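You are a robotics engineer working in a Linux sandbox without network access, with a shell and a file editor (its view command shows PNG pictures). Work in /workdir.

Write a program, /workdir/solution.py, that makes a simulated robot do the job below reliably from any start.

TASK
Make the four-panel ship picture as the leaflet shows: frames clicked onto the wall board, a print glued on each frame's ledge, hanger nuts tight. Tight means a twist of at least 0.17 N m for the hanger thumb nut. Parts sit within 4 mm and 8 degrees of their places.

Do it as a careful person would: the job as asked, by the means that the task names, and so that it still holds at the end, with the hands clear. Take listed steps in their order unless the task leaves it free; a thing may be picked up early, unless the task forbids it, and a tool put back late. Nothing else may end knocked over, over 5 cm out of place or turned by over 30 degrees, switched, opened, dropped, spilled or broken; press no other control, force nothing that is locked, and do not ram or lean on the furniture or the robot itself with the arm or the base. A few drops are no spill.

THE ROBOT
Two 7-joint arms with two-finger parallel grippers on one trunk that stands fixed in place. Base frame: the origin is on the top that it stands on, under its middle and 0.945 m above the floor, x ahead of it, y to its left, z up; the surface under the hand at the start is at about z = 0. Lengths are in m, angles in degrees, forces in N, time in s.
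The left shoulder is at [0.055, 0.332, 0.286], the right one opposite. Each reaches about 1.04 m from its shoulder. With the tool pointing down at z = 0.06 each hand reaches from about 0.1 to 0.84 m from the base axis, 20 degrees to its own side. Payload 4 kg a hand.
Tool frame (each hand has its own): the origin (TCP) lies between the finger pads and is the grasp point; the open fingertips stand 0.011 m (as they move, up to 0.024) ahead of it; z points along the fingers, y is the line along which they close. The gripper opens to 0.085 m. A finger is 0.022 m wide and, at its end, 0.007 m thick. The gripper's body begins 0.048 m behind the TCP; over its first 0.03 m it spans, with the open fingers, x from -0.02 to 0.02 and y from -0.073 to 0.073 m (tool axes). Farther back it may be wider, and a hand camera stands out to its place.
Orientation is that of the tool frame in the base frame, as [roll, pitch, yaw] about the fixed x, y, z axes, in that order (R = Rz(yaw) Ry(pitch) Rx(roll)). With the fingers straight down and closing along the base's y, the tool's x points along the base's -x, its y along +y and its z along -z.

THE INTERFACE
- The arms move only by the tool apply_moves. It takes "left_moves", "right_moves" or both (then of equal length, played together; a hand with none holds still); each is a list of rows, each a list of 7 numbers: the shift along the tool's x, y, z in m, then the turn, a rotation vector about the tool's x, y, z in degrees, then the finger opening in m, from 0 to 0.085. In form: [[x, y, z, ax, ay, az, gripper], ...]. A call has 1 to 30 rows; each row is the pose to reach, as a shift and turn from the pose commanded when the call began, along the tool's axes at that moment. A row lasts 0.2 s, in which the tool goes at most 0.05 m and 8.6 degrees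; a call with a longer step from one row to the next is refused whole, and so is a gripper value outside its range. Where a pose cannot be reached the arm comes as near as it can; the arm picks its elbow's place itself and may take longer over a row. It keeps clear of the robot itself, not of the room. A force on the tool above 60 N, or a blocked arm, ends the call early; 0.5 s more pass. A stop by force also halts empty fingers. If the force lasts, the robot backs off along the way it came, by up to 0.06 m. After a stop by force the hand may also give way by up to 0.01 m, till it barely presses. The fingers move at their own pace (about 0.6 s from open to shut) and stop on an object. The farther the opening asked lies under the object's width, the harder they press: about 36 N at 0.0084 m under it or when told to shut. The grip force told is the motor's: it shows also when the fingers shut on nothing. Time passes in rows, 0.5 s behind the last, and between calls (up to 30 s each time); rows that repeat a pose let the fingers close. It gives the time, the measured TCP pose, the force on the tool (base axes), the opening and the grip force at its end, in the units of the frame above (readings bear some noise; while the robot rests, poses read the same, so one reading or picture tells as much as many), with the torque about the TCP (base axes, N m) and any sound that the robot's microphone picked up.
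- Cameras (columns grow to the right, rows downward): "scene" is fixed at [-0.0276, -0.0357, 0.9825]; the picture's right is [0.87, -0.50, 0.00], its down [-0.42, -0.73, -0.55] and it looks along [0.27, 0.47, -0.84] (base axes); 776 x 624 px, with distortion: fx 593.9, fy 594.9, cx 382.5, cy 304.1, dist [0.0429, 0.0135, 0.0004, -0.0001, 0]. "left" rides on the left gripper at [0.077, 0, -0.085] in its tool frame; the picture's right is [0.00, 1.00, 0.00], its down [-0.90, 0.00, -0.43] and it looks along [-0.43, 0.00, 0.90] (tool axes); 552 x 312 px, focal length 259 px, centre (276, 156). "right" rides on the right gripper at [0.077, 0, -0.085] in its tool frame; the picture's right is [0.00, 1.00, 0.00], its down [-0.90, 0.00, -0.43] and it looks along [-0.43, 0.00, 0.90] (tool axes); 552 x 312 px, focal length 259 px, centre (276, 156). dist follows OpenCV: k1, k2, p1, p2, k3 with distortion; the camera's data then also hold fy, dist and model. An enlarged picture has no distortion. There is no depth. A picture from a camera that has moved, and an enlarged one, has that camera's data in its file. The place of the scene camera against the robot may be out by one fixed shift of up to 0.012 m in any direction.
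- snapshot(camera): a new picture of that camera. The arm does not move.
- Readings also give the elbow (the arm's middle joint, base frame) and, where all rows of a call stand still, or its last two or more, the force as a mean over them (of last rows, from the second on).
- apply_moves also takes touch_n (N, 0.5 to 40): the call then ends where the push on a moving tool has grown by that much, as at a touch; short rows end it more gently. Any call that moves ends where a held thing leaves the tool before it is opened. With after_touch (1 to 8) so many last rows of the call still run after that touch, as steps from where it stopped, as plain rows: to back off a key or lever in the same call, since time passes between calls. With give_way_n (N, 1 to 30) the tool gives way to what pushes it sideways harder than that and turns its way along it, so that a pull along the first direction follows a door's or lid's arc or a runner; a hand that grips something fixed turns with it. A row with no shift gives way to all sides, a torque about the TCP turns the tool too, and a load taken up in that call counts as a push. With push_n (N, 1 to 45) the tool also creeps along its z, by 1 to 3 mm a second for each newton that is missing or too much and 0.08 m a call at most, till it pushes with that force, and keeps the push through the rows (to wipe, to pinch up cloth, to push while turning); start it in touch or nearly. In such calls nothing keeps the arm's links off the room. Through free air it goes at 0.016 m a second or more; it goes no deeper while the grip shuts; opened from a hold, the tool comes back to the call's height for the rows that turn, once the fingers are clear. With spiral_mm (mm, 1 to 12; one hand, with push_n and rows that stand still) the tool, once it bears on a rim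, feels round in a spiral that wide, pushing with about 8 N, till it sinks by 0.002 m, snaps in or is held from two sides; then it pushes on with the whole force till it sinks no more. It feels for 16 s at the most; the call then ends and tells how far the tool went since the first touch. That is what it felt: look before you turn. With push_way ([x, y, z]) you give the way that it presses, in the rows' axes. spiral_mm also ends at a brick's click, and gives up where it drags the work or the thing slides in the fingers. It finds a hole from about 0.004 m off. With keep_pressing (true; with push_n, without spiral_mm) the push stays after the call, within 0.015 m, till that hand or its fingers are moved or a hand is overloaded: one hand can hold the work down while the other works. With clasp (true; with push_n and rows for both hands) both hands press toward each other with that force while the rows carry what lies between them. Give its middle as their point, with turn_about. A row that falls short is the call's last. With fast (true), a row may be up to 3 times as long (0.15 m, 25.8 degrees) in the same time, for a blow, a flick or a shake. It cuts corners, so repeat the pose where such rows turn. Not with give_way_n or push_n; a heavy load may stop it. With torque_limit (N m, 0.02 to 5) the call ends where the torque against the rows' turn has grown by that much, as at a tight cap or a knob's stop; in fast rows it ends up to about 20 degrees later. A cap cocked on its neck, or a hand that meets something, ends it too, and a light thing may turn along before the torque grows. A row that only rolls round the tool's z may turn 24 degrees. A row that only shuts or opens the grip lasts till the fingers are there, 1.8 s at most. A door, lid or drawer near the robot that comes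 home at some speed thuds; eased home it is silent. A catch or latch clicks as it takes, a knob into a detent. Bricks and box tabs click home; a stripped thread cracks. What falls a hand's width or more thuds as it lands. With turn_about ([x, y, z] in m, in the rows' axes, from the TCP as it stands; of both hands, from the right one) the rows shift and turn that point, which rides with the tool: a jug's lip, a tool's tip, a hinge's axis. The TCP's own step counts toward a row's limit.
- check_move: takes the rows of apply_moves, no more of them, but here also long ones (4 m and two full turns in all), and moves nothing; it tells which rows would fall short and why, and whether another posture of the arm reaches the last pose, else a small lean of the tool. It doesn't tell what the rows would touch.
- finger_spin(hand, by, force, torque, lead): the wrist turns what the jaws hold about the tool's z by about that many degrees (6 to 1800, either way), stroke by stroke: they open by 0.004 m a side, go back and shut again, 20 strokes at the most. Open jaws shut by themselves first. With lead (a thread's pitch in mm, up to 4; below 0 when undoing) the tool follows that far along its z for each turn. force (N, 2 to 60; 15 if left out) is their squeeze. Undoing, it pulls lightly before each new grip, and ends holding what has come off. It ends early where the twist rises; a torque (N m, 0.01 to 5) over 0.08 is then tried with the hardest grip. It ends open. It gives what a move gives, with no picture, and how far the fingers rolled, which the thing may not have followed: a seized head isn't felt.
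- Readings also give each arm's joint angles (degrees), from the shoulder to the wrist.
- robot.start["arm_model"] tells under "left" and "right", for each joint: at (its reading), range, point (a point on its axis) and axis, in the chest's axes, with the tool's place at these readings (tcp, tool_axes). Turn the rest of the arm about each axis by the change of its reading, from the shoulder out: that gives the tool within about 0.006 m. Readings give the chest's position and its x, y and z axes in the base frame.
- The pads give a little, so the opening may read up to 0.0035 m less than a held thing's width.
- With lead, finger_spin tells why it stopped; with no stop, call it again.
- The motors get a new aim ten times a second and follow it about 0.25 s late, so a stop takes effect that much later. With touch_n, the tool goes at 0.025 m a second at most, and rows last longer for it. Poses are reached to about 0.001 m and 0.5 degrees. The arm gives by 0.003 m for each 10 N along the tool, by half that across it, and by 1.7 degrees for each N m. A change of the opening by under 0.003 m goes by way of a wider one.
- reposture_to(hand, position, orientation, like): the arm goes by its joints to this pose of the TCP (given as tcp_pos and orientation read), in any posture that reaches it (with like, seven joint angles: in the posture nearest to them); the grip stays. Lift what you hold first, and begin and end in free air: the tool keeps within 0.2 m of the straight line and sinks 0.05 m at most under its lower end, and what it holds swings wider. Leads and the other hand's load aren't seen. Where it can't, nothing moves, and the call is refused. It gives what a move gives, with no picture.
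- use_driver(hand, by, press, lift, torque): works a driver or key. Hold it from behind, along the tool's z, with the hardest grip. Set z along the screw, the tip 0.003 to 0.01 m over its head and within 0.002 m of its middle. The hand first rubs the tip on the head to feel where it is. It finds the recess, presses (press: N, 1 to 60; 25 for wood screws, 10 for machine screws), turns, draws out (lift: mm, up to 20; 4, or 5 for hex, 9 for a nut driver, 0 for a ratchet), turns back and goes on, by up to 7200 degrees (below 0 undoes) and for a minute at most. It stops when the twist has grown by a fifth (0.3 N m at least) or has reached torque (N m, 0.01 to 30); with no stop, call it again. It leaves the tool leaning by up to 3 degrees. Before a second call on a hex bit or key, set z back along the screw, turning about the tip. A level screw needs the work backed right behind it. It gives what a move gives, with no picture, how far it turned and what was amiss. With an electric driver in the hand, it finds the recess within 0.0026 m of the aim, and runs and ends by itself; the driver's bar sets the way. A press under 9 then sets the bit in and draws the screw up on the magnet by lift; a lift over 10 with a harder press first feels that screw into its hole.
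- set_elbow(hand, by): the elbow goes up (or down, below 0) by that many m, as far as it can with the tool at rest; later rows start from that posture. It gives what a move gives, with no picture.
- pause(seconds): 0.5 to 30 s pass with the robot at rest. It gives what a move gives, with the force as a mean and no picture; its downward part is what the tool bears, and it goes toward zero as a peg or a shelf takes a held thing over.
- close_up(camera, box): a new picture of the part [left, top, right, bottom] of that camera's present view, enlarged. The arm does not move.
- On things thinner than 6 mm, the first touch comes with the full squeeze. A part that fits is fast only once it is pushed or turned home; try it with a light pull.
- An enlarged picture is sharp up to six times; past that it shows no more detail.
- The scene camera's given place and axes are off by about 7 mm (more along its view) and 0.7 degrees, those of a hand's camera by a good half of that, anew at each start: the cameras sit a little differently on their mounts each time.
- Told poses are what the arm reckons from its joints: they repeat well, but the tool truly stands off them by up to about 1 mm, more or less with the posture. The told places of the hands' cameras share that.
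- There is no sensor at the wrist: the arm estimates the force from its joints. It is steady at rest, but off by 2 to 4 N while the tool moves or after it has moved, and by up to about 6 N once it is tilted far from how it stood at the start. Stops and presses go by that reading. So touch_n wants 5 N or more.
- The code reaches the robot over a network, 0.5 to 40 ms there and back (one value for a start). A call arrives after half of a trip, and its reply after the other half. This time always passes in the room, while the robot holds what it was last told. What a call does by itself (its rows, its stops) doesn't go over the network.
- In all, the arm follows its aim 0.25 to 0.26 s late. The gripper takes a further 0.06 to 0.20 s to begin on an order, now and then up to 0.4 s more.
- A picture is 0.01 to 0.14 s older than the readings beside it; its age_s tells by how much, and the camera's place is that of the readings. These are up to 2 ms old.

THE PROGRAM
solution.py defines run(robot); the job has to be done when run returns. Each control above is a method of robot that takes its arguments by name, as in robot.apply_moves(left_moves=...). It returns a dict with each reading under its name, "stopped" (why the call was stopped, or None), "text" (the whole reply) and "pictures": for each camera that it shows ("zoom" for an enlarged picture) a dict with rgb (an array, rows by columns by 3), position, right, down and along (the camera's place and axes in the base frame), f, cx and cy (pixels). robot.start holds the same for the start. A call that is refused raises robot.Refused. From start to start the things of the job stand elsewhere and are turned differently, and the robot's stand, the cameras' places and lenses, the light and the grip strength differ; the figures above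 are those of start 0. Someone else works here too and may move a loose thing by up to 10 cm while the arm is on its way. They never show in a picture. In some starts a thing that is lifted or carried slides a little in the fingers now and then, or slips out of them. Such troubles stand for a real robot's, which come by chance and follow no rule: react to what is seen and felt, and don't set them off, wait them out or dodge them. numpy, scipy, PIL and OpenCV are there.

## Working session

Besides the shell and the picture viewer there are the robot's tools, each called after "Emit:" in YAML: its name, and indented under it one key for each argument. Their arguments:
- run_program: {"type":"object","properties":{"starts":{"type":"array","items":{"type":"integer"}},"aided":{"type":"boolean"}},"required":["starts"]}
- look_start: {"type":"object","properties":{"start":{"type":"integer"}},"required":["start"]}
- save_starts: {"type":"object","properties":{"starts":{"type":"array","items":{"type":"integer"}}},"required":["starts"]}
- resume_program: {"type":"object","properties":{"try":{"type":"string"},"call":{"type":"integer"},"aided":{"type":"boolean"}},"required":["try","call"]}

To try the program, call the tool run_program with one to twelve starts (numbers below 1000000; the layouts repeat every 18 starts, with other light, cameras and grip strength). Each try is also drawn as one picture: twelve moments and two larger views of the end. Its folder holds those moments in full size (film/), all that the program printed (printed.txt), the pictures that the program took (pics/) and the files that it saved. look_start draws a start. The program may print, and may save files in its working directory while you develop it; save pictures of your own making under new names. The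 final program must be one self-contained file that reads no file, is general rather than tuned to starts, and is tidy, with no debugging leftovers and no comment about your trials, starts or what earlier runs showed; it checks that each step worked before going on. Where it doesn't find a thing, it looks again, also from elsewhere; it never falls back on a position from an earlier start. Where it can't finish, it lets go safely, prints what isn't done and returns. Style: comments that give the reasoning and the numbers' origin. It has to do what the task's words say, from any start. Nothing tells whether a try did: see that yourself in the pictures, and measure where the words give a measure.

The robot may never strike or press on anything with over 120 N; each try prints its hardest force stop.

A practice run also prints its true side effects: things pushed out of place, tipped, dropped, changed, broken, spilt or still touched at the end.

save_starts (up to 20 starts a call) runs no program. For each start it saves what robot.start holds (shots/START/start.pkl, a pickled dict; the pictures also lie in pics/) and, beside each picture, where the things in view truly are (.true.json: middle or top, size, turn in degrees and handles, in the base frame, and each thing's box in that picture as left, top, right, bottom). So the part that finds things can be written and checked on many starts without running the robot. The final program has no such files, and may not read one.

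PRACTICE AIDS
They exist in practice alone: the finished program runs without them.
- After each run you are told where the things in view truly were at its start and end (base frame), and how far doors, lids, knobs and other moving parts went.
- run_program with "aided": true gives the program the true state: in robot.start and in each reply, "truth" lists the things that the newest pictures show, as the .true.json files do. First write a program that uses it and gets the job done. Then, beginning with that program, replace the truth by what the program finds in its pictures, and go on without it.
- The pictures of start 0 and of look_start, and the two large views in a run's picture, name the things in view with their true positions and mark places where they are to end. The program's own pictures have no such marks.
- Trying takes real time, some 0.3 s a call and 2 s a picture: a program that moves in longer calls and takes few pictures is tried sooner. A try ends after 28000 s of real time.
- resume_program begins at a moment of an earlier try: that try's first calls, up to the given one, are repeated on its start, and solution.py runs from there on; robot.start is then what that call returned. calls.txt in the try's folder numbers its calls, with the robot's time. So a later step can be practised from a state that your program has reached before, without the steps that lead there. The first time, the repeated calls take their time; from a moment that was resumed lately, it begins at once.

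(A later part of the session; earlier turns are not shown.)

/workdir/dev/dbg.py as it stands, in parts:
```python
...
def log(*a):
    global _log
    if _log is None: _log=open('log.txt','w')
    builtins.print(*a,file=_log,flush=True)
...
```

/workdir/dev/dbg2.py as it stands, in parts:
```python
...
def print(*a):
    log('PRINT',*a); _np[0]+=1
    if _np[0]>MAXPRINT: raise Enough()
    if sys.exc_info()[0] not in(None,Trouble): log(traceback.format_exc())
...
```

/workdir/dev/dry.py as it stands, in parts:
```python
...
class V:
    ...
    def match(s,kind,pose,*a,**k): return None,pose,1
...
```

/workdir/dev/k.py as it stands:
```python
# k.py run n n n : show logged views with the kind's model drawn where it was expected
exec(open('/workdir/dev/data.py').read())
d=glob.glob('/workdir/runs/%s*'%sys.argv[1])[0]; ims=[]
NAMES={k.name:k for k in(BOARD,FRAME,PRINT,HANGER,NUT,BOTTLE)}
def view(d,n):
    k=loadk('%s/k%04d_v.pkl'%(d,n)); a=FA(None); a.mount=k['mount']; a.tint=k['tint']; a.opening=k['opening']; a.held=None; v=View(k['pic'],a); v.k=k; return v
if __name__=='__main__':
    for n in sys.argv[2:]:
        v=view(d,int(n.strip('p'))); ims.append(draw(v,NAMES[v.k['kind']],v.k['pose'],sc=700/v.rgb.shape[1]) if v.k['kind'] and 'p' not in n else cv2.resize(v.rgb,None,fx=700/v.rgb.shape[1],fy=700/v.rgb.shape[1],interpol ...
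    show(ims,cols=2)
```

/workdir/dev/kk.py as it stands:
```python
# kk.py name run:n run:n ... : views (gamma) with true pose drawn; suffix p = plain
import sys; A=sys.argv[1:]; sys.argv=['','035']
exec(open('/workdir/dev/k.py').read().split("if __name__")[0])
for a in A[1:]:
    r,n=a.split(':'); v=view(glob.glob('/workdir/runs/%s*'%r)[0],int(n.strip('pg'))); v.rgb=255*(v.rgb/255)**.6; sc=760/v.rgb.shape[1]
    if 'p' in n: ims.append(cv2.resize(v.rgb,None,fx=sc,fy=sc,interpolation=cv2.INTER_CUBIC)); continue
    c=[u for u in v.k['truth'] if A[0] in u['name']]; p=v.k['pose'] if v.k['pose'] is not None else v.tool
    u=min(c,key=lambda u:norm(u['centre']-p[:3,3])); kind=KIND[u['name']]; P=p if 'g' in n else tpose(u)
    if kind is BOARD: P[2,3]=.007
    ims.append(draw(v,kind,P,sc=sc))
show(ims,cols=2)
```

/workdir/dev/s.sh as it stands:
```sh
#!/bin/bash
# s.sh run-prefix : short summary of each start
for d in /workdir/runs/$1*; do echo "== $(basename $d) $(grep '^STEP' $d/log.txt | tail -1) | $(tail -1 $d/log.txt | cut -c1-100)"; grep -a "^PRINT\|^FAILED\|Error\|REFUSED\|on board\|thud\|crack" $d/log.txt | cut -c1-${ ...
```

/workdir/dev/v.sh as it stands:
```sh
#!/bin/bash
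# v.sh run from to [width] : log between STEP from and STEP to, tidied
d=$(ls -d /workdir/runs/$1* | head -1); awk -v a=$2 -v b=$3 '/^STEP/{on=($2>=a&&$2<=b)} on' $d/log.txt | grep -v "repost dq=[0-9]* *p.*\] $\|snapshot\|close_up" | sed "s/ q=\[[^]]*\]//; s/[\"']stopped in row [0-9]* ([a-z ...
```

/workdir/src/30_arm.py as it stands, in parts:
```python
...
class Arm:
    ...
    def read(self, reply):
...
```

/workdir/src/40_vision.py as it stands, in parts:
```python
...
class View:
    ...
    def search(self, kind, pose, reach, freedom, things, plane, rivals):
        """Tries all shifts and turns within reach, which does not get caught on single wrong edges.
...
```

```bash
cd /workdir; for s in 0 54 185 55 176 197 187 193; do dev/s.sh 041_start$s 150 | grep -av "REFUSED\|on board" | uniq -c | head -12; done; dev/v.sh 041_start185 7 8 175 | grep -av "genexpr" | head -90
```

```text
      1 == 041_start0 STEP 8 press the rock print call 297 t 0 | END 8 22
      1 PRINT press the rock print: the rock print lies 3.9 mm high
      1 PRINT press the rock print: the rock print lies 3.7 mm high
      1 PRINT press the rock print: the rock print lies 3.9 mm high
      1 PRINT press the rock print: the rock print lies 3.8 mm high
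      1 PRINT press the rock print: the rock print lies 4.2 mm high
      1 PRINT press the rock print: the rock print lies 4.0 mm high
      1 PRINT press the rock print: the rock print lies 3.9 mm high
      1 PRINT press the rock print: the rock print lies 3.8 mm high
      1 FAILED
      1 == 041_start54 STEP 21 leave the glue in its place call 570 t 1043 | END 22 22
      1 == 041_start185 STEP 8 press the rock print call 296 t 0 | END 8 22
      1 PRINT press the rock print: the rock print lies 4.4 mm high
      1 PRINT press the rock print: the rock print lies 4.3 mm high
      1 PRINT press the rock print: the rock print lies 4.2 mm high
      1 PRINT press the rock print: the rock print lies 4.1 mm high
      1 PRINT press the rock print: the rock print lies 4.5 mm high
      1 PRINT press the rock print: the rock print lies 4.2 mm high
      1 PRINT press the rock print: the rock print lies 4.3 mm high
      1 PRINT press the rock print: the rock print lies 4.4 mm high
      1 FAILED
      1 == 041_start55 STEP 21 leave the glue in its place call 990 t 1822 | END 22 22
      1 PRINT click on frame 2: the frame is not where it was
      1 PRINT press the rock print: the rock print lies 3.6 mm high
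      1 == 041_start176 STEP 21 leave the glue in its place call 847 t 1611 | END 22 22
      1 PRINT click on frame 3: the left arm was stopped: stopped (left hand): the held thing left the tool; the commanded pose is now the measured one
      1 PRINT put on nut 1: the nut does not sit in its place
      1 == 041_start197 STEP 21 leave the glue in its place call 773 t 1502 | END 22 22
      1 == 041_start187 STEP 21 leave the glue in its place call 804 t 1598 | END 22 22
      1 PRINT put on nut 1: the nut does not sit in its place
      1 == 041_start193 STEP 21 leave the glue in its place call 778 t 1506 | END 22 22
STEP 7 lay the rock print call 260 t 0
    ~seek bow print [0.25,0.188,0.02]
    ~inspect bow print from [250,188,20] True | vs truth [0.1,1.0,-0.5] yaw -0.4 tilt 0/0
    ~seek wave print [0.25,0.099,0.02]
    ~inspect wave print from [250,99,20] True | vs truth [0.1,1.1,-0.5] yaw -0.4 tilt 0/0
    ~seek stern print [0.414,0.099,0.02]
    ~inspect stern print from [414,99,20] True | vs truth [0,0.1,-0.5] yaw -0.4 tilt 0/0
    ~seek rock print [0.413,0.187,0.02]
    ~inspect rock print from [413,187,20] True | vs truth [0.1,0.4,-0.5] yaw -0.4 tilt 0/0
  #274 l t=572 1r[0,0,0,0,0,0,70.0]  p=[156.4,589.0,368.8] f=[-2.0,-1.0,0.5] w=70.0 gf=0.1 tz=0.18 
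    ~board_by_mark frame n=385 share=0.68/0.53 d=[2.7,4.0,0.0] r=[0,0,0.0] | vs truth [4.8,-1.0,0.0] yaw -0.3 tilt 0/0
    ~pick rock print at [0.414,0.189,0.02] left cost 25 tilt 12 final True
  #277 l t=575 1r[0,0,0,0,0,0,70.0]  p=[327.2,635.3,105.5] f=[-1.5,0,1.5] w=70.0 gf=0.1 tz=0.06 
  #280 l t=581 1r[0.1,-0.4,0,0,0,0,70.0]  p=[457.4,189.5,111.3] f=[-2.2,-0.9,2.9] w=70.0 gf=0.1 tz=0.06 
    ~reach_for print n=122 share=0.93/0.74 d=[0,-0.8,-1.3] r=[-0.1,0.4,-0.0] | vs truth [-1.1,-0.3,-1.5] yaw -0.3 tilt 0/0
  #282 l t=582 2r[-0.6,0.6,50.1,0,0,-0.1,70.0]  p=[445.5,188.7,62.1] f=[-2.4,-1.4,1.2] w=70.0 gf=0.1 tz=-0.02 
    ~reach_for print n=122 share=0.96/0.74 d=[0,0.3,0.3] r=[-0.1,0.3,-0.1] | vs truth [-0.1,-0.1,-0.2] yaw -0.4 tilt 0/0
  #284 l t=584 8r[0.2,-0.1,30.0,0,0,0,70.0] T6 p=[439.5,188.6,32.1] f=[-1.9,0.7,2.4] w=70.0 gf=0.0 tz=0.17 
  #285 l t=585 1r[0,0,0,0,0,0,54.0]  p=[439.7,189.0,32.3] f=[-2.6,-1.9,2.4] w=58.0 gf=14.4 tz=0.04 
  #286 l t=586 3r[-12.5,0,-58.7,0,0,0,54.0]  p=[440.1,188.8,92.2] f=[0.6,-1.1,0.3] w=58.0 gf=14.8 tz=0.06 
    ~see_load print n=84 share=0.96/0.77 d=[-0.1,0.1,-0.2] r=[-0.3,-0.2,0.1] | vs truth [0.2,-0.2,0.3] yaw -0.3 tilt 1/1
    ~see_load print n=84 share=0.96/0.77 d=[-0.1,0.1,-0.2] r=[-0.3,-0.2,0.1] | vs truth [0.2,-0.2,0.3] yaw -0.3 tilt 1/1
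    ~see_load print n=84 share=0.96/0.77 d=[-0.1,0.1,-0.2] r=[-0.3,-0.2,0.1] | vs truth [0.2,-0.2,0.3] yaw -0.3 tilt 1/1
  #291 l t=598 11r[12.8,2.8,38.5,0,0,0.2,54.0] T6 p=[331.4,633.2,64.9] f=[-0.5,-1.5,0.6] w=58.0 gf=14.1 tz=0.11 
    ~true_up ([0,0.1,-0.2],[0,0,-0.1]) -> ([0.0,0.1,-0.2],[0,0,-0.1])
  #292 l t=600 10r[2.9,0,13.7,0,0,0,54.0] T6 p=[331.5,633.1,57.4] f=[-1.8,-0.7,2.5] w=58.0 gf=14.2 tz=0.01 [TOUCH
  #293 l t=601 1r[0,0,0,0,0,0,63.0]  p=[331.5,633.1,57.4] f=[-2.3,-1.1,2.7] w=63.3 gf=0.0 tz=0.01 
  #294 l t=603 3r[0,0,-80.0,0,0,0,63.0]  p=[347.9,633.1,136.0] f=[-1.4,-0.1,-0.8] w=63.3 gf=0.1 tz=0.24 
    ~inspect rock print from [301,636,34] True | vs truth [0.2,-0.6,2.5] yaw -0.7 tilt 0/2
STEP 8 press the rock print call 296 t 0
  #298 l t=611 2r[-0.2,0.3,48.0,0,0,0,36.0]  p=[263.4,636.8,71.1] f=[-1.2,-2.9,1.6] w=36.0 gf=0.0 tz=0.04 
  #299 l t=614 12r[0,0,18.0,0,0,0,36.0] T6 p=[263.6,636.6,60.9] f=[0.7,-0.8,2.1] w=36.0 gf=0.1 tz=0.1 [TOUCH
    ~feel high 1.6
  #300 l t=615 2r[0.1,-0.2,-60.0,0,0,0,36.0]  p=[263.0,636.6,120.4] f=[-0.8,-1.6,0.4] w=36.0 gf=0.0 tz=0.05 
  #302 l t=617 2r[-0.2,0.3,48.0,0,0,0,36.0]  p=[338.7,636.7,71.4] f=[0.2,-0.8,1.9] w=36.0 gf=0.1 tz=0.22 
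  #303 l t=620 13r[0,0,18.0,0,0,0,36.0] T6 p=[338.9,636.1,63.8] f=[-3.3,-1.7,2.5] w=36.0 gf=0.0 tz=0.28 [TOUCH
    ~feel high 4.5
  #304 l t=621 3r[0.1,-0.1,-60.0,0,0,0,36.0]  p=[339.1,635.7,123.6] f=[-0.1,-1.1,0.6] w=36.0 gf=0.1 tz=-0.04 
    ~misfit print n=106 share=0.93/0.78 d=[0.1,-0.2,-0.5] r=[0.8,0.2,-0.0] | vs truth [-0.4,-0.9,-0.3] yaw -0.6 tilt 3/2
    ~misfit frame n=218 share=0.80/0.68 d=[-0.8,-0.6,0.0] r=[0,0,-0.0] | vs truth [-0.4,-0.4,0.0] yaw -0.4 tilt 0/0
    ~misfit [-1.4 -5.1] 0.2
    ~on board: [('rock',-133,-13,36,0,2),('box',-134,-18,25,0,0),('box',133,-18,25,0,0),('box',-45,-18,25,0,0),('box',44,-18,25,0,0)]
  #311 l t=629 2r[-0.2,0.2,48.0,0,0,0,36.0]  p=[355.4,633.4,70.7] f=[0.4,-1.8,1.9] w=36.0 gf=0.1 tz=0.12 
  #312 l t=631 12r[0,0,18.0,0,0,0,36.0] T6 p=[355.5,633.2,62.7] f=[-1.0,-0.2,2.2] w=36.4 gf=0.1 tz=0.19 [TOUCH
    ~feel high 3.4
  #313 l t=632 4r[0,0,0,0,0,0,36.0] {'push_n': 8,'push_way': [-0.001745328365898309,-0.00174532570761188,0.9999969538288953]} p=[355.8,633.2,62.6] f=[-1.9,-3.1,8.3] w=36.4 gf=
  #314 l t=635 10r[-1.6,9.1,0,0,0,-0.2,36.0] {'push_n': 8,'push_way': [-2.168404344971009e-19,-0.003490651415223638,0.9999939076577903]} p=[349.5,635.0,63.3] f=[1.4,-1.1,7.8] 
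  #315 l t=637 6r[0.2,-5.2,0.1,-0.9,0.1,-0.3,36.0] {'push_n': 8,'push_way': [0.00174532836589831,0.012216982227695338,0.9999238466874081]} p=[353.2,635.2,62.7] f=[1.3,-2.2,6.1
  #316 l t=638 3r[0.4,2.5,0,0.4,-0.1,0.1,36.0] {'push_n': 8,'push_way': [-0.0017453283658983082,-0.010471768166810464,0.9999436463623116]} p=[351.0,635.0,63.1] f=[1.4,-2.1,7.8
  #317 l t=640 5r[4.2,0.3,0,-0.2,0.1,0,36.0] {'push_n': 8,'push_way': [0.001745328365898309,-1.2262326570811055e-16,0.9999984769132877]} p=[350.7,634.2,63.2] f=[-0.2,3.3,8.2] 
  #318 l t=641 5r[-4.6,-0.1,0,-0.3,0.5,0.3,36.0] {'push_n': 8,'push_way': [0.008726535498373936,0.0017452619091421345,0.9999604000354535]} p=[351.1,634.6,63.2] f=[1.3,-5.6,10.
  #319 l t=642 1r[-0.2,0.4,0,0,-0.3,-0.3,36.0] {'push_n': 8,'push_way': [-0.005235963831419579,-0.003490603566237718,0.9999801999887292]} p=[350.7,634.7,63.4] f=[-0.7,-5.9,7.9
  #320 l t=643 2r[0.4,0.3,-60.0,0,0,0,36.0]  p=[349.2,634.2,119.8] f=[-2.1,-0.5,0.7] w=36.0 gf=0.0 tz=0.04 
  #322 l t=645 2r[-0.2,0.3,48.0,0,0,0,36.0]  p=[261.9,633.5,71.5] f=[0.5,-2.8,1.0] w=36.0 gf=0.1 tz=-0.09 
  #323 l t=647 12r[0,0,18.0,0,0,0,36.0] T6 p=[262.7,633.5,60.9] f=[-1.6,-1.7,1.1] w=36.0 gf=0.0 tz=0.11 [TOUCH
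    ~feel high 1.6
  #324 l t=649 3r[0,0.1,-60.0,0,0,0,36.0]  p=[262.2,633.3,120.7] f=[-2.5,-1.6,1.7] w=36.0 gf=0.1 tz=0.22 
  #326 l t=651 2r[-0.2,0.3,48.0,0,0,0,36.0]  p=[338.5,633.0,71.7] f=[-2.0,-1.0,1.2] w=36.0 gf=0.1 tz=0.03 
  #327 l t=653 12r[0,0,18.0,0,0,0,36.0] T6 p=[338.9,633.5,63.7] f=[-2.6,-2.3,1.2] w=36.0 gf=0.0 tz=0.04 [TOUCH
    ~feel high 4.4
  #328 l t=654 3r[0,0.1,-60.0,0,0,0,36.0]  p=[338.1,633.0,123.5] f=[-1.8,-2.4,-0.5] w=36.0 gf=0.0 tz=0.08 
    ~misfit print n=106 share=0.91/0.77 d=[0.1,-0.2,-0.5] r=[1.0,-0.1,0.0] | vs truth [-0.6,-1.1,-0.4] yaw -0.5 tilt 3/2
    ~misfit frame n=245 share=0.88/0.76 d=[0.5,-0.2,0.0] r=[0,0,-0.0] | vs truth [-0.6,-1.4,0.0] yaw -0.4 tilt 0/0
    ~misfit [-0.6 -5.1] 0.2
    ~on board: [('rock',-133,-13,36,0,2),('box',-134,-18,25,0,0),('box',133,-18,25,0,0),('box',-45,-18,25,0,0),('box',44,-18,25,0,0)]
  #335 l t=662 2r[-0.2,0.2,48.0,0,0,0,36.0]  p=[354.5,632.8,71.2] f=[-0.4,-2.3,0.6] w=36.0 gf=0.1 tz=0.16 
  #336 l t=664 12r[0,0,18.0,0,0,0,36.0] T6 p=[354.8,633.3,62.8] f=[-1.3,-2.4,1.1] w=36.4 gf=0.1 tz=0.26 [TOUCH
    ~feel high 3.5
  #337 l t=666 4r[0,0,0,0,0,0,36.0] {'push_n': 8,'push_way': [-0.0017453283658983088,0.0017453257076118804,0.9999969538288952]} p=[355.3,633.5,62.6] f=[-2.8,-3.2,7.6] w=36.4 g
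  #338 l t=668 10r[-0.8,9.1,0,0,0,-0.2,36.0] {'push_n': 8,'push_way': [1.0842021724855044e-19,-0.001745328365898323,0.9999984769132877]} p=[348.9,635.0,63.2] f=[2.3,-1.4,8.2] 
  #339 l t=670 6r[0.7,-5.3,0.1,-0.9,0.1,-0.3,36.0] {'push_n': 8,'push_way': [0.0017453283658983082,0.013962159073534064,0.9999010010710561]} p=[352.6,634.6,63.1] f=[-1.2,-0.6,
  #340 l t=671 3r[0.3,2.4,0,0.2,0.2,0.2,36.0] {'push_n': 8,'push_way': [0.003490651415223732,-0.005235931932136362,0.9999801999887294]} p=[351.4,634.6,63.2] f=[0.4,-1.7,9.1] w
  #341 l t=673 5r[4.3,1.2,0,0.1,0.3,0.2,36.0] {'push_n': 8,'push_way': [0.00523596383141958,-0.0034906035662377183,0.9999801999887294]} p=[349.3,632.6,63.6] f=[-1.9,1.5,8.6] w
  #342 l t=674 6r[-5.7,-0.9,0,-0.2,0.1,0.1,36.0] {'push_n': 8,'push_way': [0.001745328365898309,0.00174532570761188,0.9999969538288952]} p=[350.2,633.2,63.7] f=[-0.4,-4.8,9.3]
  #343 l t=676 2r[-1.1,0,0,0.4,-0.7,-0.4,36.0] {'push_n': 8,'push_way': [-0.012217000835247172,-0.008725884234066639,0.9998872955663181]} p=[349.9,635.0,63.7] f=[-1.8,-5.8,7.3
  #344 l t=676 2r[0,0.2,-60.0,0,0,0,36.0]  p=[348.6,635.7,120.8] f=[-1.4,-1.6,0.4] w=36.0 gf=0.1 tz=0.05 
  #346 l t=679 2r[-0.2,0.3,48.0,0,0,0,36.0]  p=[261.9,634.5,71.6] f=[-0.6,-1.7,-1.2] w=36.0 gf=0.1 tz=0.26 
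  #347 l t=681 12r[0,0,18.0,0,0,0,36.0] T6 p=[261.9,634.4,60.8] f=[-1.3,0.1,2.0] w=36.0 gf=0.1 tz=0.22 [TOUCH
    ~feel high 1.5
  #348 l t=682 3r[0,0,-60.0,0,0,0,36.0]  p=[261.9,634.7,121.0] f=[-2.1,-1.6,0.4] w=36.0 gf=0.0 tz=0.19 
  #350 l t=685 2r[-0.2,0.3,48.0,0,0,0,36.0]  p=[337.8,633.9,71.8] f=[-1.4,-1.1,2.3] w=36.0 gf=0.0 tz=0.29 
  #351 l t=687 12r[0,0,18.0,0,0,0,36.0] T6 p=[338.1,634.0,63.5] f=[-0.9,-1.0,4.2] w=36.0 gf=0.0 tz=0.23 [TOUCH
    ~feel high 4.2
  #352 l t=688 3r[-0.1,0,-60.0,0,0,0,36.0]  p=[337.7,633.0,123.6] f=[-1.0,0.2,-0.3] w=36.0 gf=0.1 tz=0.19 
    ~misfit print n=106 share=0.88/0.75 d=[0.1,-0.2,-0.4] r=[1.2,-0.3,0.0] | vs truth [-0.7,-1.1,-0.5] yaw -0.5 tilt 3/2
    ~misfit frame n=250 share=0.85/0.72 d=[-0.8,-0.8,0.0] r=[0,0,-0.4] | vs truth [-0.6,-1.4,0.0] yaw -0.4 tilt 0/0
    ~misfit [-0.7 -5.1] 0.2
    ~on board: [('rock',-133,-13,36,0,2),('box',-134,-18,25,0,0),('box',133,-18,25,0,0),('box',-45,-18,25,0,0),('box',44,-18,25,0,0)]
  #359 l t=696 2r[-0.2,0.2,48.0,0,0,0,36.0]  p=[355.1,632.7,71.4] f=[-1.3,-1.7,-0.9] w=36.0 gf=0.1 tz=0.06 
  #360 l t=699 13r[0,0,18.0,0,0,0,36.0] T6 p=[355.6,631.8,62.7] f=[-2.6,-2.8,0.8] w=36.4 gf=0.1 tz=0.16 [TOUCH
```

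```bash
cd /workdir && show(){ awk '/^STEP/{on=($2>=7&&$2<=14)} on' runs/$1/log.txt | grep -a "EXPERIMENT\|feel high\|~misfit \[\|on board\|^STEP\|63.0\]  p.*w=6\|push_n" | sed "s/ q=.*//; s/.*on board: \[\(.*\)\]/\1/; s/, ('box'[^)]*)//g; s/('box'[^)]*)//g; s/.*t=\([0-9]*\) apply_ 1r\[0.0, 0.0, 0.0.*63.0\]  p.*/REL@\1/; s/.*t=\([0-9]*\) apply_.*push_n': \([0-9]*\).*/P\2@\1/; s/.*t=\([0-9]*\) apply_.*63.0\].*/rel@\1/; s/  *~feel high /F/; s/ call.*//; s/.*\(('[a-z]*'[^)]*)\)$/\1/; s/    ~//" | tr '\n' ' ' | sed 's/STEP \([0-9]*\) lay/\nSTEP \1 lay/g' | cut -c1-${2:-900}; echo; }; for r in 041_start54 041_start0 041_start55 040_start0 040_start54 040_start55 040_start175; do echo "== $r"; show $r 800; done
```

```text
== 041_start54

STEP 7 lay the rock print EXPERIMENT offset (0.003, 0.004, 0) REL@605 rel@606 STEP 8 press the rock print ('rock', -130, -13, 39, 0, 0) F4.2 F4.8 misfit [-2.6 -5.6] -0.1 ('rock', -130, -13, 39, 0, 0) F4.6 P8@633 P8@636 P8@637 P8@638 P8@640 P8@642 P8@642 F1.6 F4.3 misfit [-0.8 -2.7] -0.0 ('rock', -132, -17, 36, 0, 2) F3.3 P8@667 P8@669 P8@671 P8@672 P8@674 P8@675 P8@676 F-0.3 F-0.2 F-0.4 P10@696 F-0.4 P10@704 
STEP 9 lay the bow print EXPERIMENT offset (0, 0.0065, 0) REL@738 rel@739 STEP 10 press the bow print ('bow', -44, -11, 36, 0, 2) F1.2 F3.8 misfit [-0.1 -7.7] -0.5 ('bow', -44, -11, 36, 0, 2) F4.4 P8@771 P8@774 P8@776 P8@777 P8@778 P8@781 P8@782 F-0.6 F-0.5 F-0.4 P10@801 F-0.4 P10@809 
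STEP 11 lay the stern print EXPERIMENT offset (-0.0035, 0, 0) REL@849 rel@850 STEP 12 press the stern print ('stern', 41, -17, 36, 1, 5) F3.8 F4.0 misfit [ 4.  -0.8] -0.5 ('stern', 41, -17, 36, 1, 5) F3.6 P8@890 P8@892 P8@894 P8@896 P8@897 P8@898 P8@899 F-0.2 F-0.4 F-0.4 P10@925 F-0.2 P10@933 
STEP 13 lay the wave print EXPERIMENT offset (0, -0.004, -1.5) REL@964 rel@965 STEP 14 press the wave print ('wave', 133, -21, 36, 0, 2) F3.8 F0.8 misfit [0.8 4. ] 0.1 ('wave', 133, -21, 36, 0, 2) F3.8 P8@1004 P8@1006 P8@1008 P8@1009 P8@1010 P8@1012 P8@1013 F-0.2 F-0.5 F-0.5 P10@1034 F-0.3 P10@1042 

== 041_start0

STEP 7 lay the rock print EXPERIMENT offset (0, 0.005, 0) REL@597 rel@598 STEP 8 press the rock print ('rock', -134, -13, 36, 0, 2) F1.4 F4.1 misfit [ 0.8 -6. ] -0.3 ('rock', -134, -13, 36, 0, 2) F3.0 P8@626 P8@629 P8@630 P8@631 P8@632 P8@635 P8@636 F1.0 F4.0 misfit [ 0.7 -5.7] -0.2 ('rock', -134, -13, 36, 0, 2) F2.9 P8@660 P8@662 P8@664 P8@665 P8@666 P8@669 P8@670 F1.0 F4.0 misfit [ 0.8 -5.7] -0.4 ('rock', -134, -13, 36, 0, 2) F2.7 P8@693 P8@696 P8@697 P8@698 P8@700 P8@702 P8@703 F1.2 F3.9 misfit [ 0.7 -5.5] -0.3 ('rock', -134, -13, 36, 0, 2) F1.1 F3.9 misfit [ 0.8 -5.7] -0.3 ('rock', -134, -13, 36, 0, 2) F2.5 P8@746 P8@749 P8@750 P8@751 P8@752 P8@754 P8@756 F1.1 F4.0 misfit [ 0.8 -5.6] -0.3 ('rock', -134, -13, 36, 0, 2) F2.9 P8@780 P8@782 P8@783 P8@784 P8@786 P8@788 P8@789 F1.1 F3.9 misf

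== 041_start55

STEP 7 lay the rock print REL@671 rel@672 STEP 8 press the rock print F3.6 F3.2 misfit [ 0.4 -0.7] 0.4 ('rock', -134, -18, 36, 0, 4) F3.5 P8@706 P8@708 P8@709 P8@710 P8@712 P8@714 P8@715 F3.7 F3.3 misfit [ 0.4 -0.6] 0.4 ('rock', -134, -18, 36, 0, 4) F3.3 P8@740 P8@741 P8@743 P8@744 P8@745 P8@747 P8@748 F3.4 F3.2 misfit [ 0.4 -0.7] 0.4 ('rock', -134, -18, 36, 0, 4) F3.7 P8@772 P8@774 P8@775 P8@776 P8@778 P8@780 P8@781 F3.6 F3.4 misfit [ 0.5 -0.6] 0.4 ('rock', -134, -18, 36, 0, 4) F3.4 F3.4 misfit [ 0.4 -0.6] 0.4 ('rock', -134, -18, 36, 0, 4) F3.6 P8@826 P8@827 P8@829 P8@830 P8@831 P8@833 P8@834 F3.3 F3.5 misfit [ 0.4 -0.9] 0.5 ('rock', -134, -18, 36, 0, 4) F3.2 P8@858 P8@860 P8@861 P8@862 P8@864 P8@866 P8@866 F3.6 F3.4 misfit [ 0.4 -0.8] 0.4 ('rock', -134, -18, 36, 0, 4) F3.3 P8@891 P8@892 
STEP 9 lay the bow print rel@968 rel@969 STEP 10 press the bow print F-0.4 F-0.4 F-0.5 P10@998 F-0.3 P10@1005 
STEP 11 lay the stern print rel@1041 rel@1042 STEP 12 press the stern print F-0.4 F-0.6 F-0.5 P10@1070 F-0.3 P10@1078 
STEP 13 lay the wave print rel@1112 rel@1113 STEP 14 press the wave print F-0.4 F-0.4 F-0.4 P10@1140 F-0.4 P10@1149 

== 040_start0

STEP 7 lay the rock print EXPERIMENT offset [0.    0.005] REL@615 rel@616 STEP 8 press the rock print ('rock', -134, -15, 36, 0, 2) EXPERIMENT B misfit [ 0.3946 -6.0053] 0.07350500016433283 ('rock', -133, -15, 45, 0, 3) EXPERIMENT failed the left arm was stopped: stopped in row 7 (left hand): the held thing left the tool; the commanded pose is now the measured one ('rock', -134, -15, 36, 0, 2) F1.2 F3.8 
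STEP 9 lay the bow print EXPERIMENT offset [ 0.    -0.005] rel@690 rel@691 STEP 10 press the bow print ('bow', -44, -22, 36, -1, 2) EXPERIMENT B misfit [-0.3172  5.7223] 0.4551279910074086 ('bow', -44, -21, 43, 0, 6) ('bow', -44, -22, 36, -1, 2) F3.0 F0.8 
STEP 11 lay the stern print EXPERIMENT offset [0.    0.006] rel@776 rel@778 STEP 12 press the stern print ('stern', 45, -13, 36, -1, 2) EXPERIMENT B misfit [ 0.2486 -6.8685] 0.4876362326106411 ('stern', 44, -13, 49, -1, 2) ('stern', 44, -19, 34, 0, 0) F-0.8 F-0.8 
STEP 13 lay the wave print EXPERIMENT offset [ 0.    -0.004] REL@859 rel@860 rel@870 REL@926 rel@927 STEP 14 press the wave print ('wave', 133, -23, 36, -1, 2) EXPERIMENT B misfit [0.4226 2.3032] 0.028769399331416607 ('wave', 133, -23, 48, 0, 2) ('wave', 134, -20, 34, -1, 0) F-0.7 F-0.8 

== 040_start54

STEP 7 lay the rock print EXPERIMENT offset [0.    0.005] rel@607 rel@608 STEP 8 press the rock print ('rock', -134, -11, 36, 0, 2) EXPERIMENT A misfit [ 0.4634 -7.7834] 0.39276624963104706 ('rock', -134, -12, 36, 0, 2) F1.4 F4.4 
STEP 9 lay the bow print EXPERIMENT offset [ 0.    -0.005] rel@676 rel@677 STEP 10 press the bow print ('bow', -46, -23, 38, 0, 3) EXPERIMENT b misfit [0.818  4.6374] 0.3997158551451583 ('bow', -46, -23, 41, 0, 4) ('bow', -45, -18, 34, 1, 0) F-0.4 F-0.4 
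STEP 11 lay the stern print EXPERIMENT offset [0.    0.006] REL@759 rel@760 STEP 12 press the stern print ('stern', 44, -11, 36, 0, 2) EXPERIMENT C misfit [ 0.4655 -7.3197] 0.512510203411708 F4.8 P8@778 P8@780 ('stern', 44, -16, 34, 1, 0) F-0.2 F-0.4 
STEP 13 lay the wave print EXPERIMENT offset [ 0.    -0.004] rel@839 rel@840 STEP 14 press the wave print ('wave', 133, -21, 36, 0, 2) EXPERIMENT A misfit [0.1721 3.9896] 0.17349090773929865 ('wave', 133, -18, 34, 0, 0) F0.6 F0.9 

== 040_start55

STEP 7 lay the rock print EXPERIMENT offset [0.    0.005] REL@902 rel@903 STEP 8 press the rock print ('rock', -133, -13, 36, -1, 2) EXPERIMENT C misfit [ 0.5403 -4.9837] 0.7491863014639563 F4.6 P8@923 P8@925 ('rock', -133, -17, 34, 0, 0) F-0.4 F-0.3 
STEP 9 lay the bow print EXPERIMENT offset [ 0.    -0.005] REL@981 rel@982 STEP 10 press the bow print ('bow', -44, -22, 36, 0, 2) EXPERIMENT A misfit [0.171  4.0574] 0.23380370535388673 ('bow', -44, -19, 34, 0, 0) F-0.5 F-0.5 
STEP 11 lay the stern print EXPERIMENT offset [0.    0.006] REL@1059 rel@1060 STEP 12 press the stern print ('stern', 44, -12, 36, 0, 2) EXPERIMENT b misfit [ 1.1313 -6.8581] 0.10457074215588175 ('stern', 44, -12, 39, 0, 2) ('stern', 45, -18, 34, 0, 0) F-0.6 F-0.7 
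STEP 13 lay the wave print EXPERIMENT offset [ 0.    -0.004] REL@1142 rel@1143 STEP 14 press the wave print ('wave', 135, -21, 36, 0, 2) EXPERIMENT C misfit [-0.3251  4.0874] 0.2312062159126886 F3.8 P8@1168 P8@1171 ('wave', 134, -19, 34, 0, 0) F-0.8 F-0.6 

== 040_start175

STEP 7 lay the rock print rel@736 rel@738 STEP 8 press the rock print F0.1 P10@749 F0.0 P10@757 
STEP 9 lay the bow print REL@792 rel@793 STEP 10 press the bow print F2.4 F2.3 P5@821 P5@823 P5@824 P5@825 P5@827 P5@828 F2.7 F2.4 P5@849 P5@851 P5@852 P5@854 P5@856 P5@856 F2.7 F2.4 P5@878 P5@880 P5@881 P5@882 P5@884 P5@885 F2.9 F2.3 P5@907 P5@909 P5@910 P5@912 P5@913 P5@914 F2.8 F2.3 P5@936 P5@938 P5@939 P5@940 P5@942 P5@942 F2.9 F2.3 P5@964 P5@966 P5@966 P5@968 P5@970 P5@971 F2.6 F2.4 P5@992 P5@994 P5@995 P5@996 P5@998 P5@999 F2.7 F2.4 P5@1020 P5@1022 P5@1023 P5@1024 P5@1026 P5@1026 ('bow', -45, -18, 35, 0, 2) 
```

```bash
cd /workdir; cat > dev/ages.py <<'E'
import re,sys,glob
for r in sys.argv[1:]:
  for d in sorted(glob.glob('/workdir/runs/'+r)):
    L=open(d+'/log.txt',errors='ignore').read().split('\n'); step=None; dabs=[]; rel={}
    for l in L:
        m=re.match(r'STEP (\d+)',l)
        if m: step=int(m[1])
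        t=re.search(r' t=(\d+)',l)
        if step==5 and 'board_from' in l: dabs.append([])
        if step==5 and "touch_n': 5" in l and dabs: dabs[-1].append(int(t[1]))
        if step in(7,9,11,13) and re.search(r'1r\[.*, 63.0\]',l): rel[step]=int(t[1])
    dabs=[x for x in dabs if len(x)==6]
    print(d.split('/')[-1],[(rel[s]-x[0],rel[s]-x[-1]) for s,x in zip((7,9,11,13),dabs) if s in rel])
E
python3 dev/ages.py '04*_start0' '04*_start54' '04*_start55' 040_start175 041_start185 '039_start0' '038_start0' '037_start1[23][25]' 041_start197; ls v pics | head -40
```

```text
040_start0 [(244, 220), (286, 263), (341, 319), (459, 435)]
041_start0 [(225, 202)]
040_start54 [(228, 205), (266, 243), (317, 295), (366, 342)]
041_start54 [(226, 203), (328, 305), (407, 385), (491, 469)]
040_start55 [(510, 486), (556, 534), (446, 423), (375, 350)]
041_start55 [(222, 200), (488, 465), (529, 507), (569, 546)]
040_start175 [(225, 201), (249, 226)]
041_start185 [(223, 200)]
039_start0 [(288, 266), (349, 328), (434, 412), (487, 465)]
038_start0 []
037_start122 [(202, 183), (210, 192), (240, 222)]
037_start132 [(205, 186), (270, 252), (289, 271)]
037_start135 [(187, 169), (206, 187)]
041_start197 [(229, 205), (270, 246), (313, 289), (355, 332)]
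pics:

v:
all0.jpg
all1.jpg
lay0.png
lay1.png
leaflet.png
m.png
m1.png
```

```bash
cd /workdir && for r in 041_start197 041_start54; do grep -a -B1 "board_by_mark frame" runs/$r/log.txt | grep -ao "#[0-9]* " | tr -d '#\n'; echo; done; a=($(grep -a -B1 "board_by_mark frame" runs/041_start54/log.txt | grep -ao "#[0-9]* " | tr -d '#\n')); OMP_NUM_THREADS=1 python3 dev/kk.py frame 041_start54:${a[0]}p 041_start54:${a[3]}p 041_start185:276 041_start55:$(grep -a -B1 "board_by_mark frame" runs/041_start55/log.txt | grep -ao "#[0-9]* " | tr -d '# ' | head -1)
```

```text
279 324 369 413 
279 372 439 508 
```

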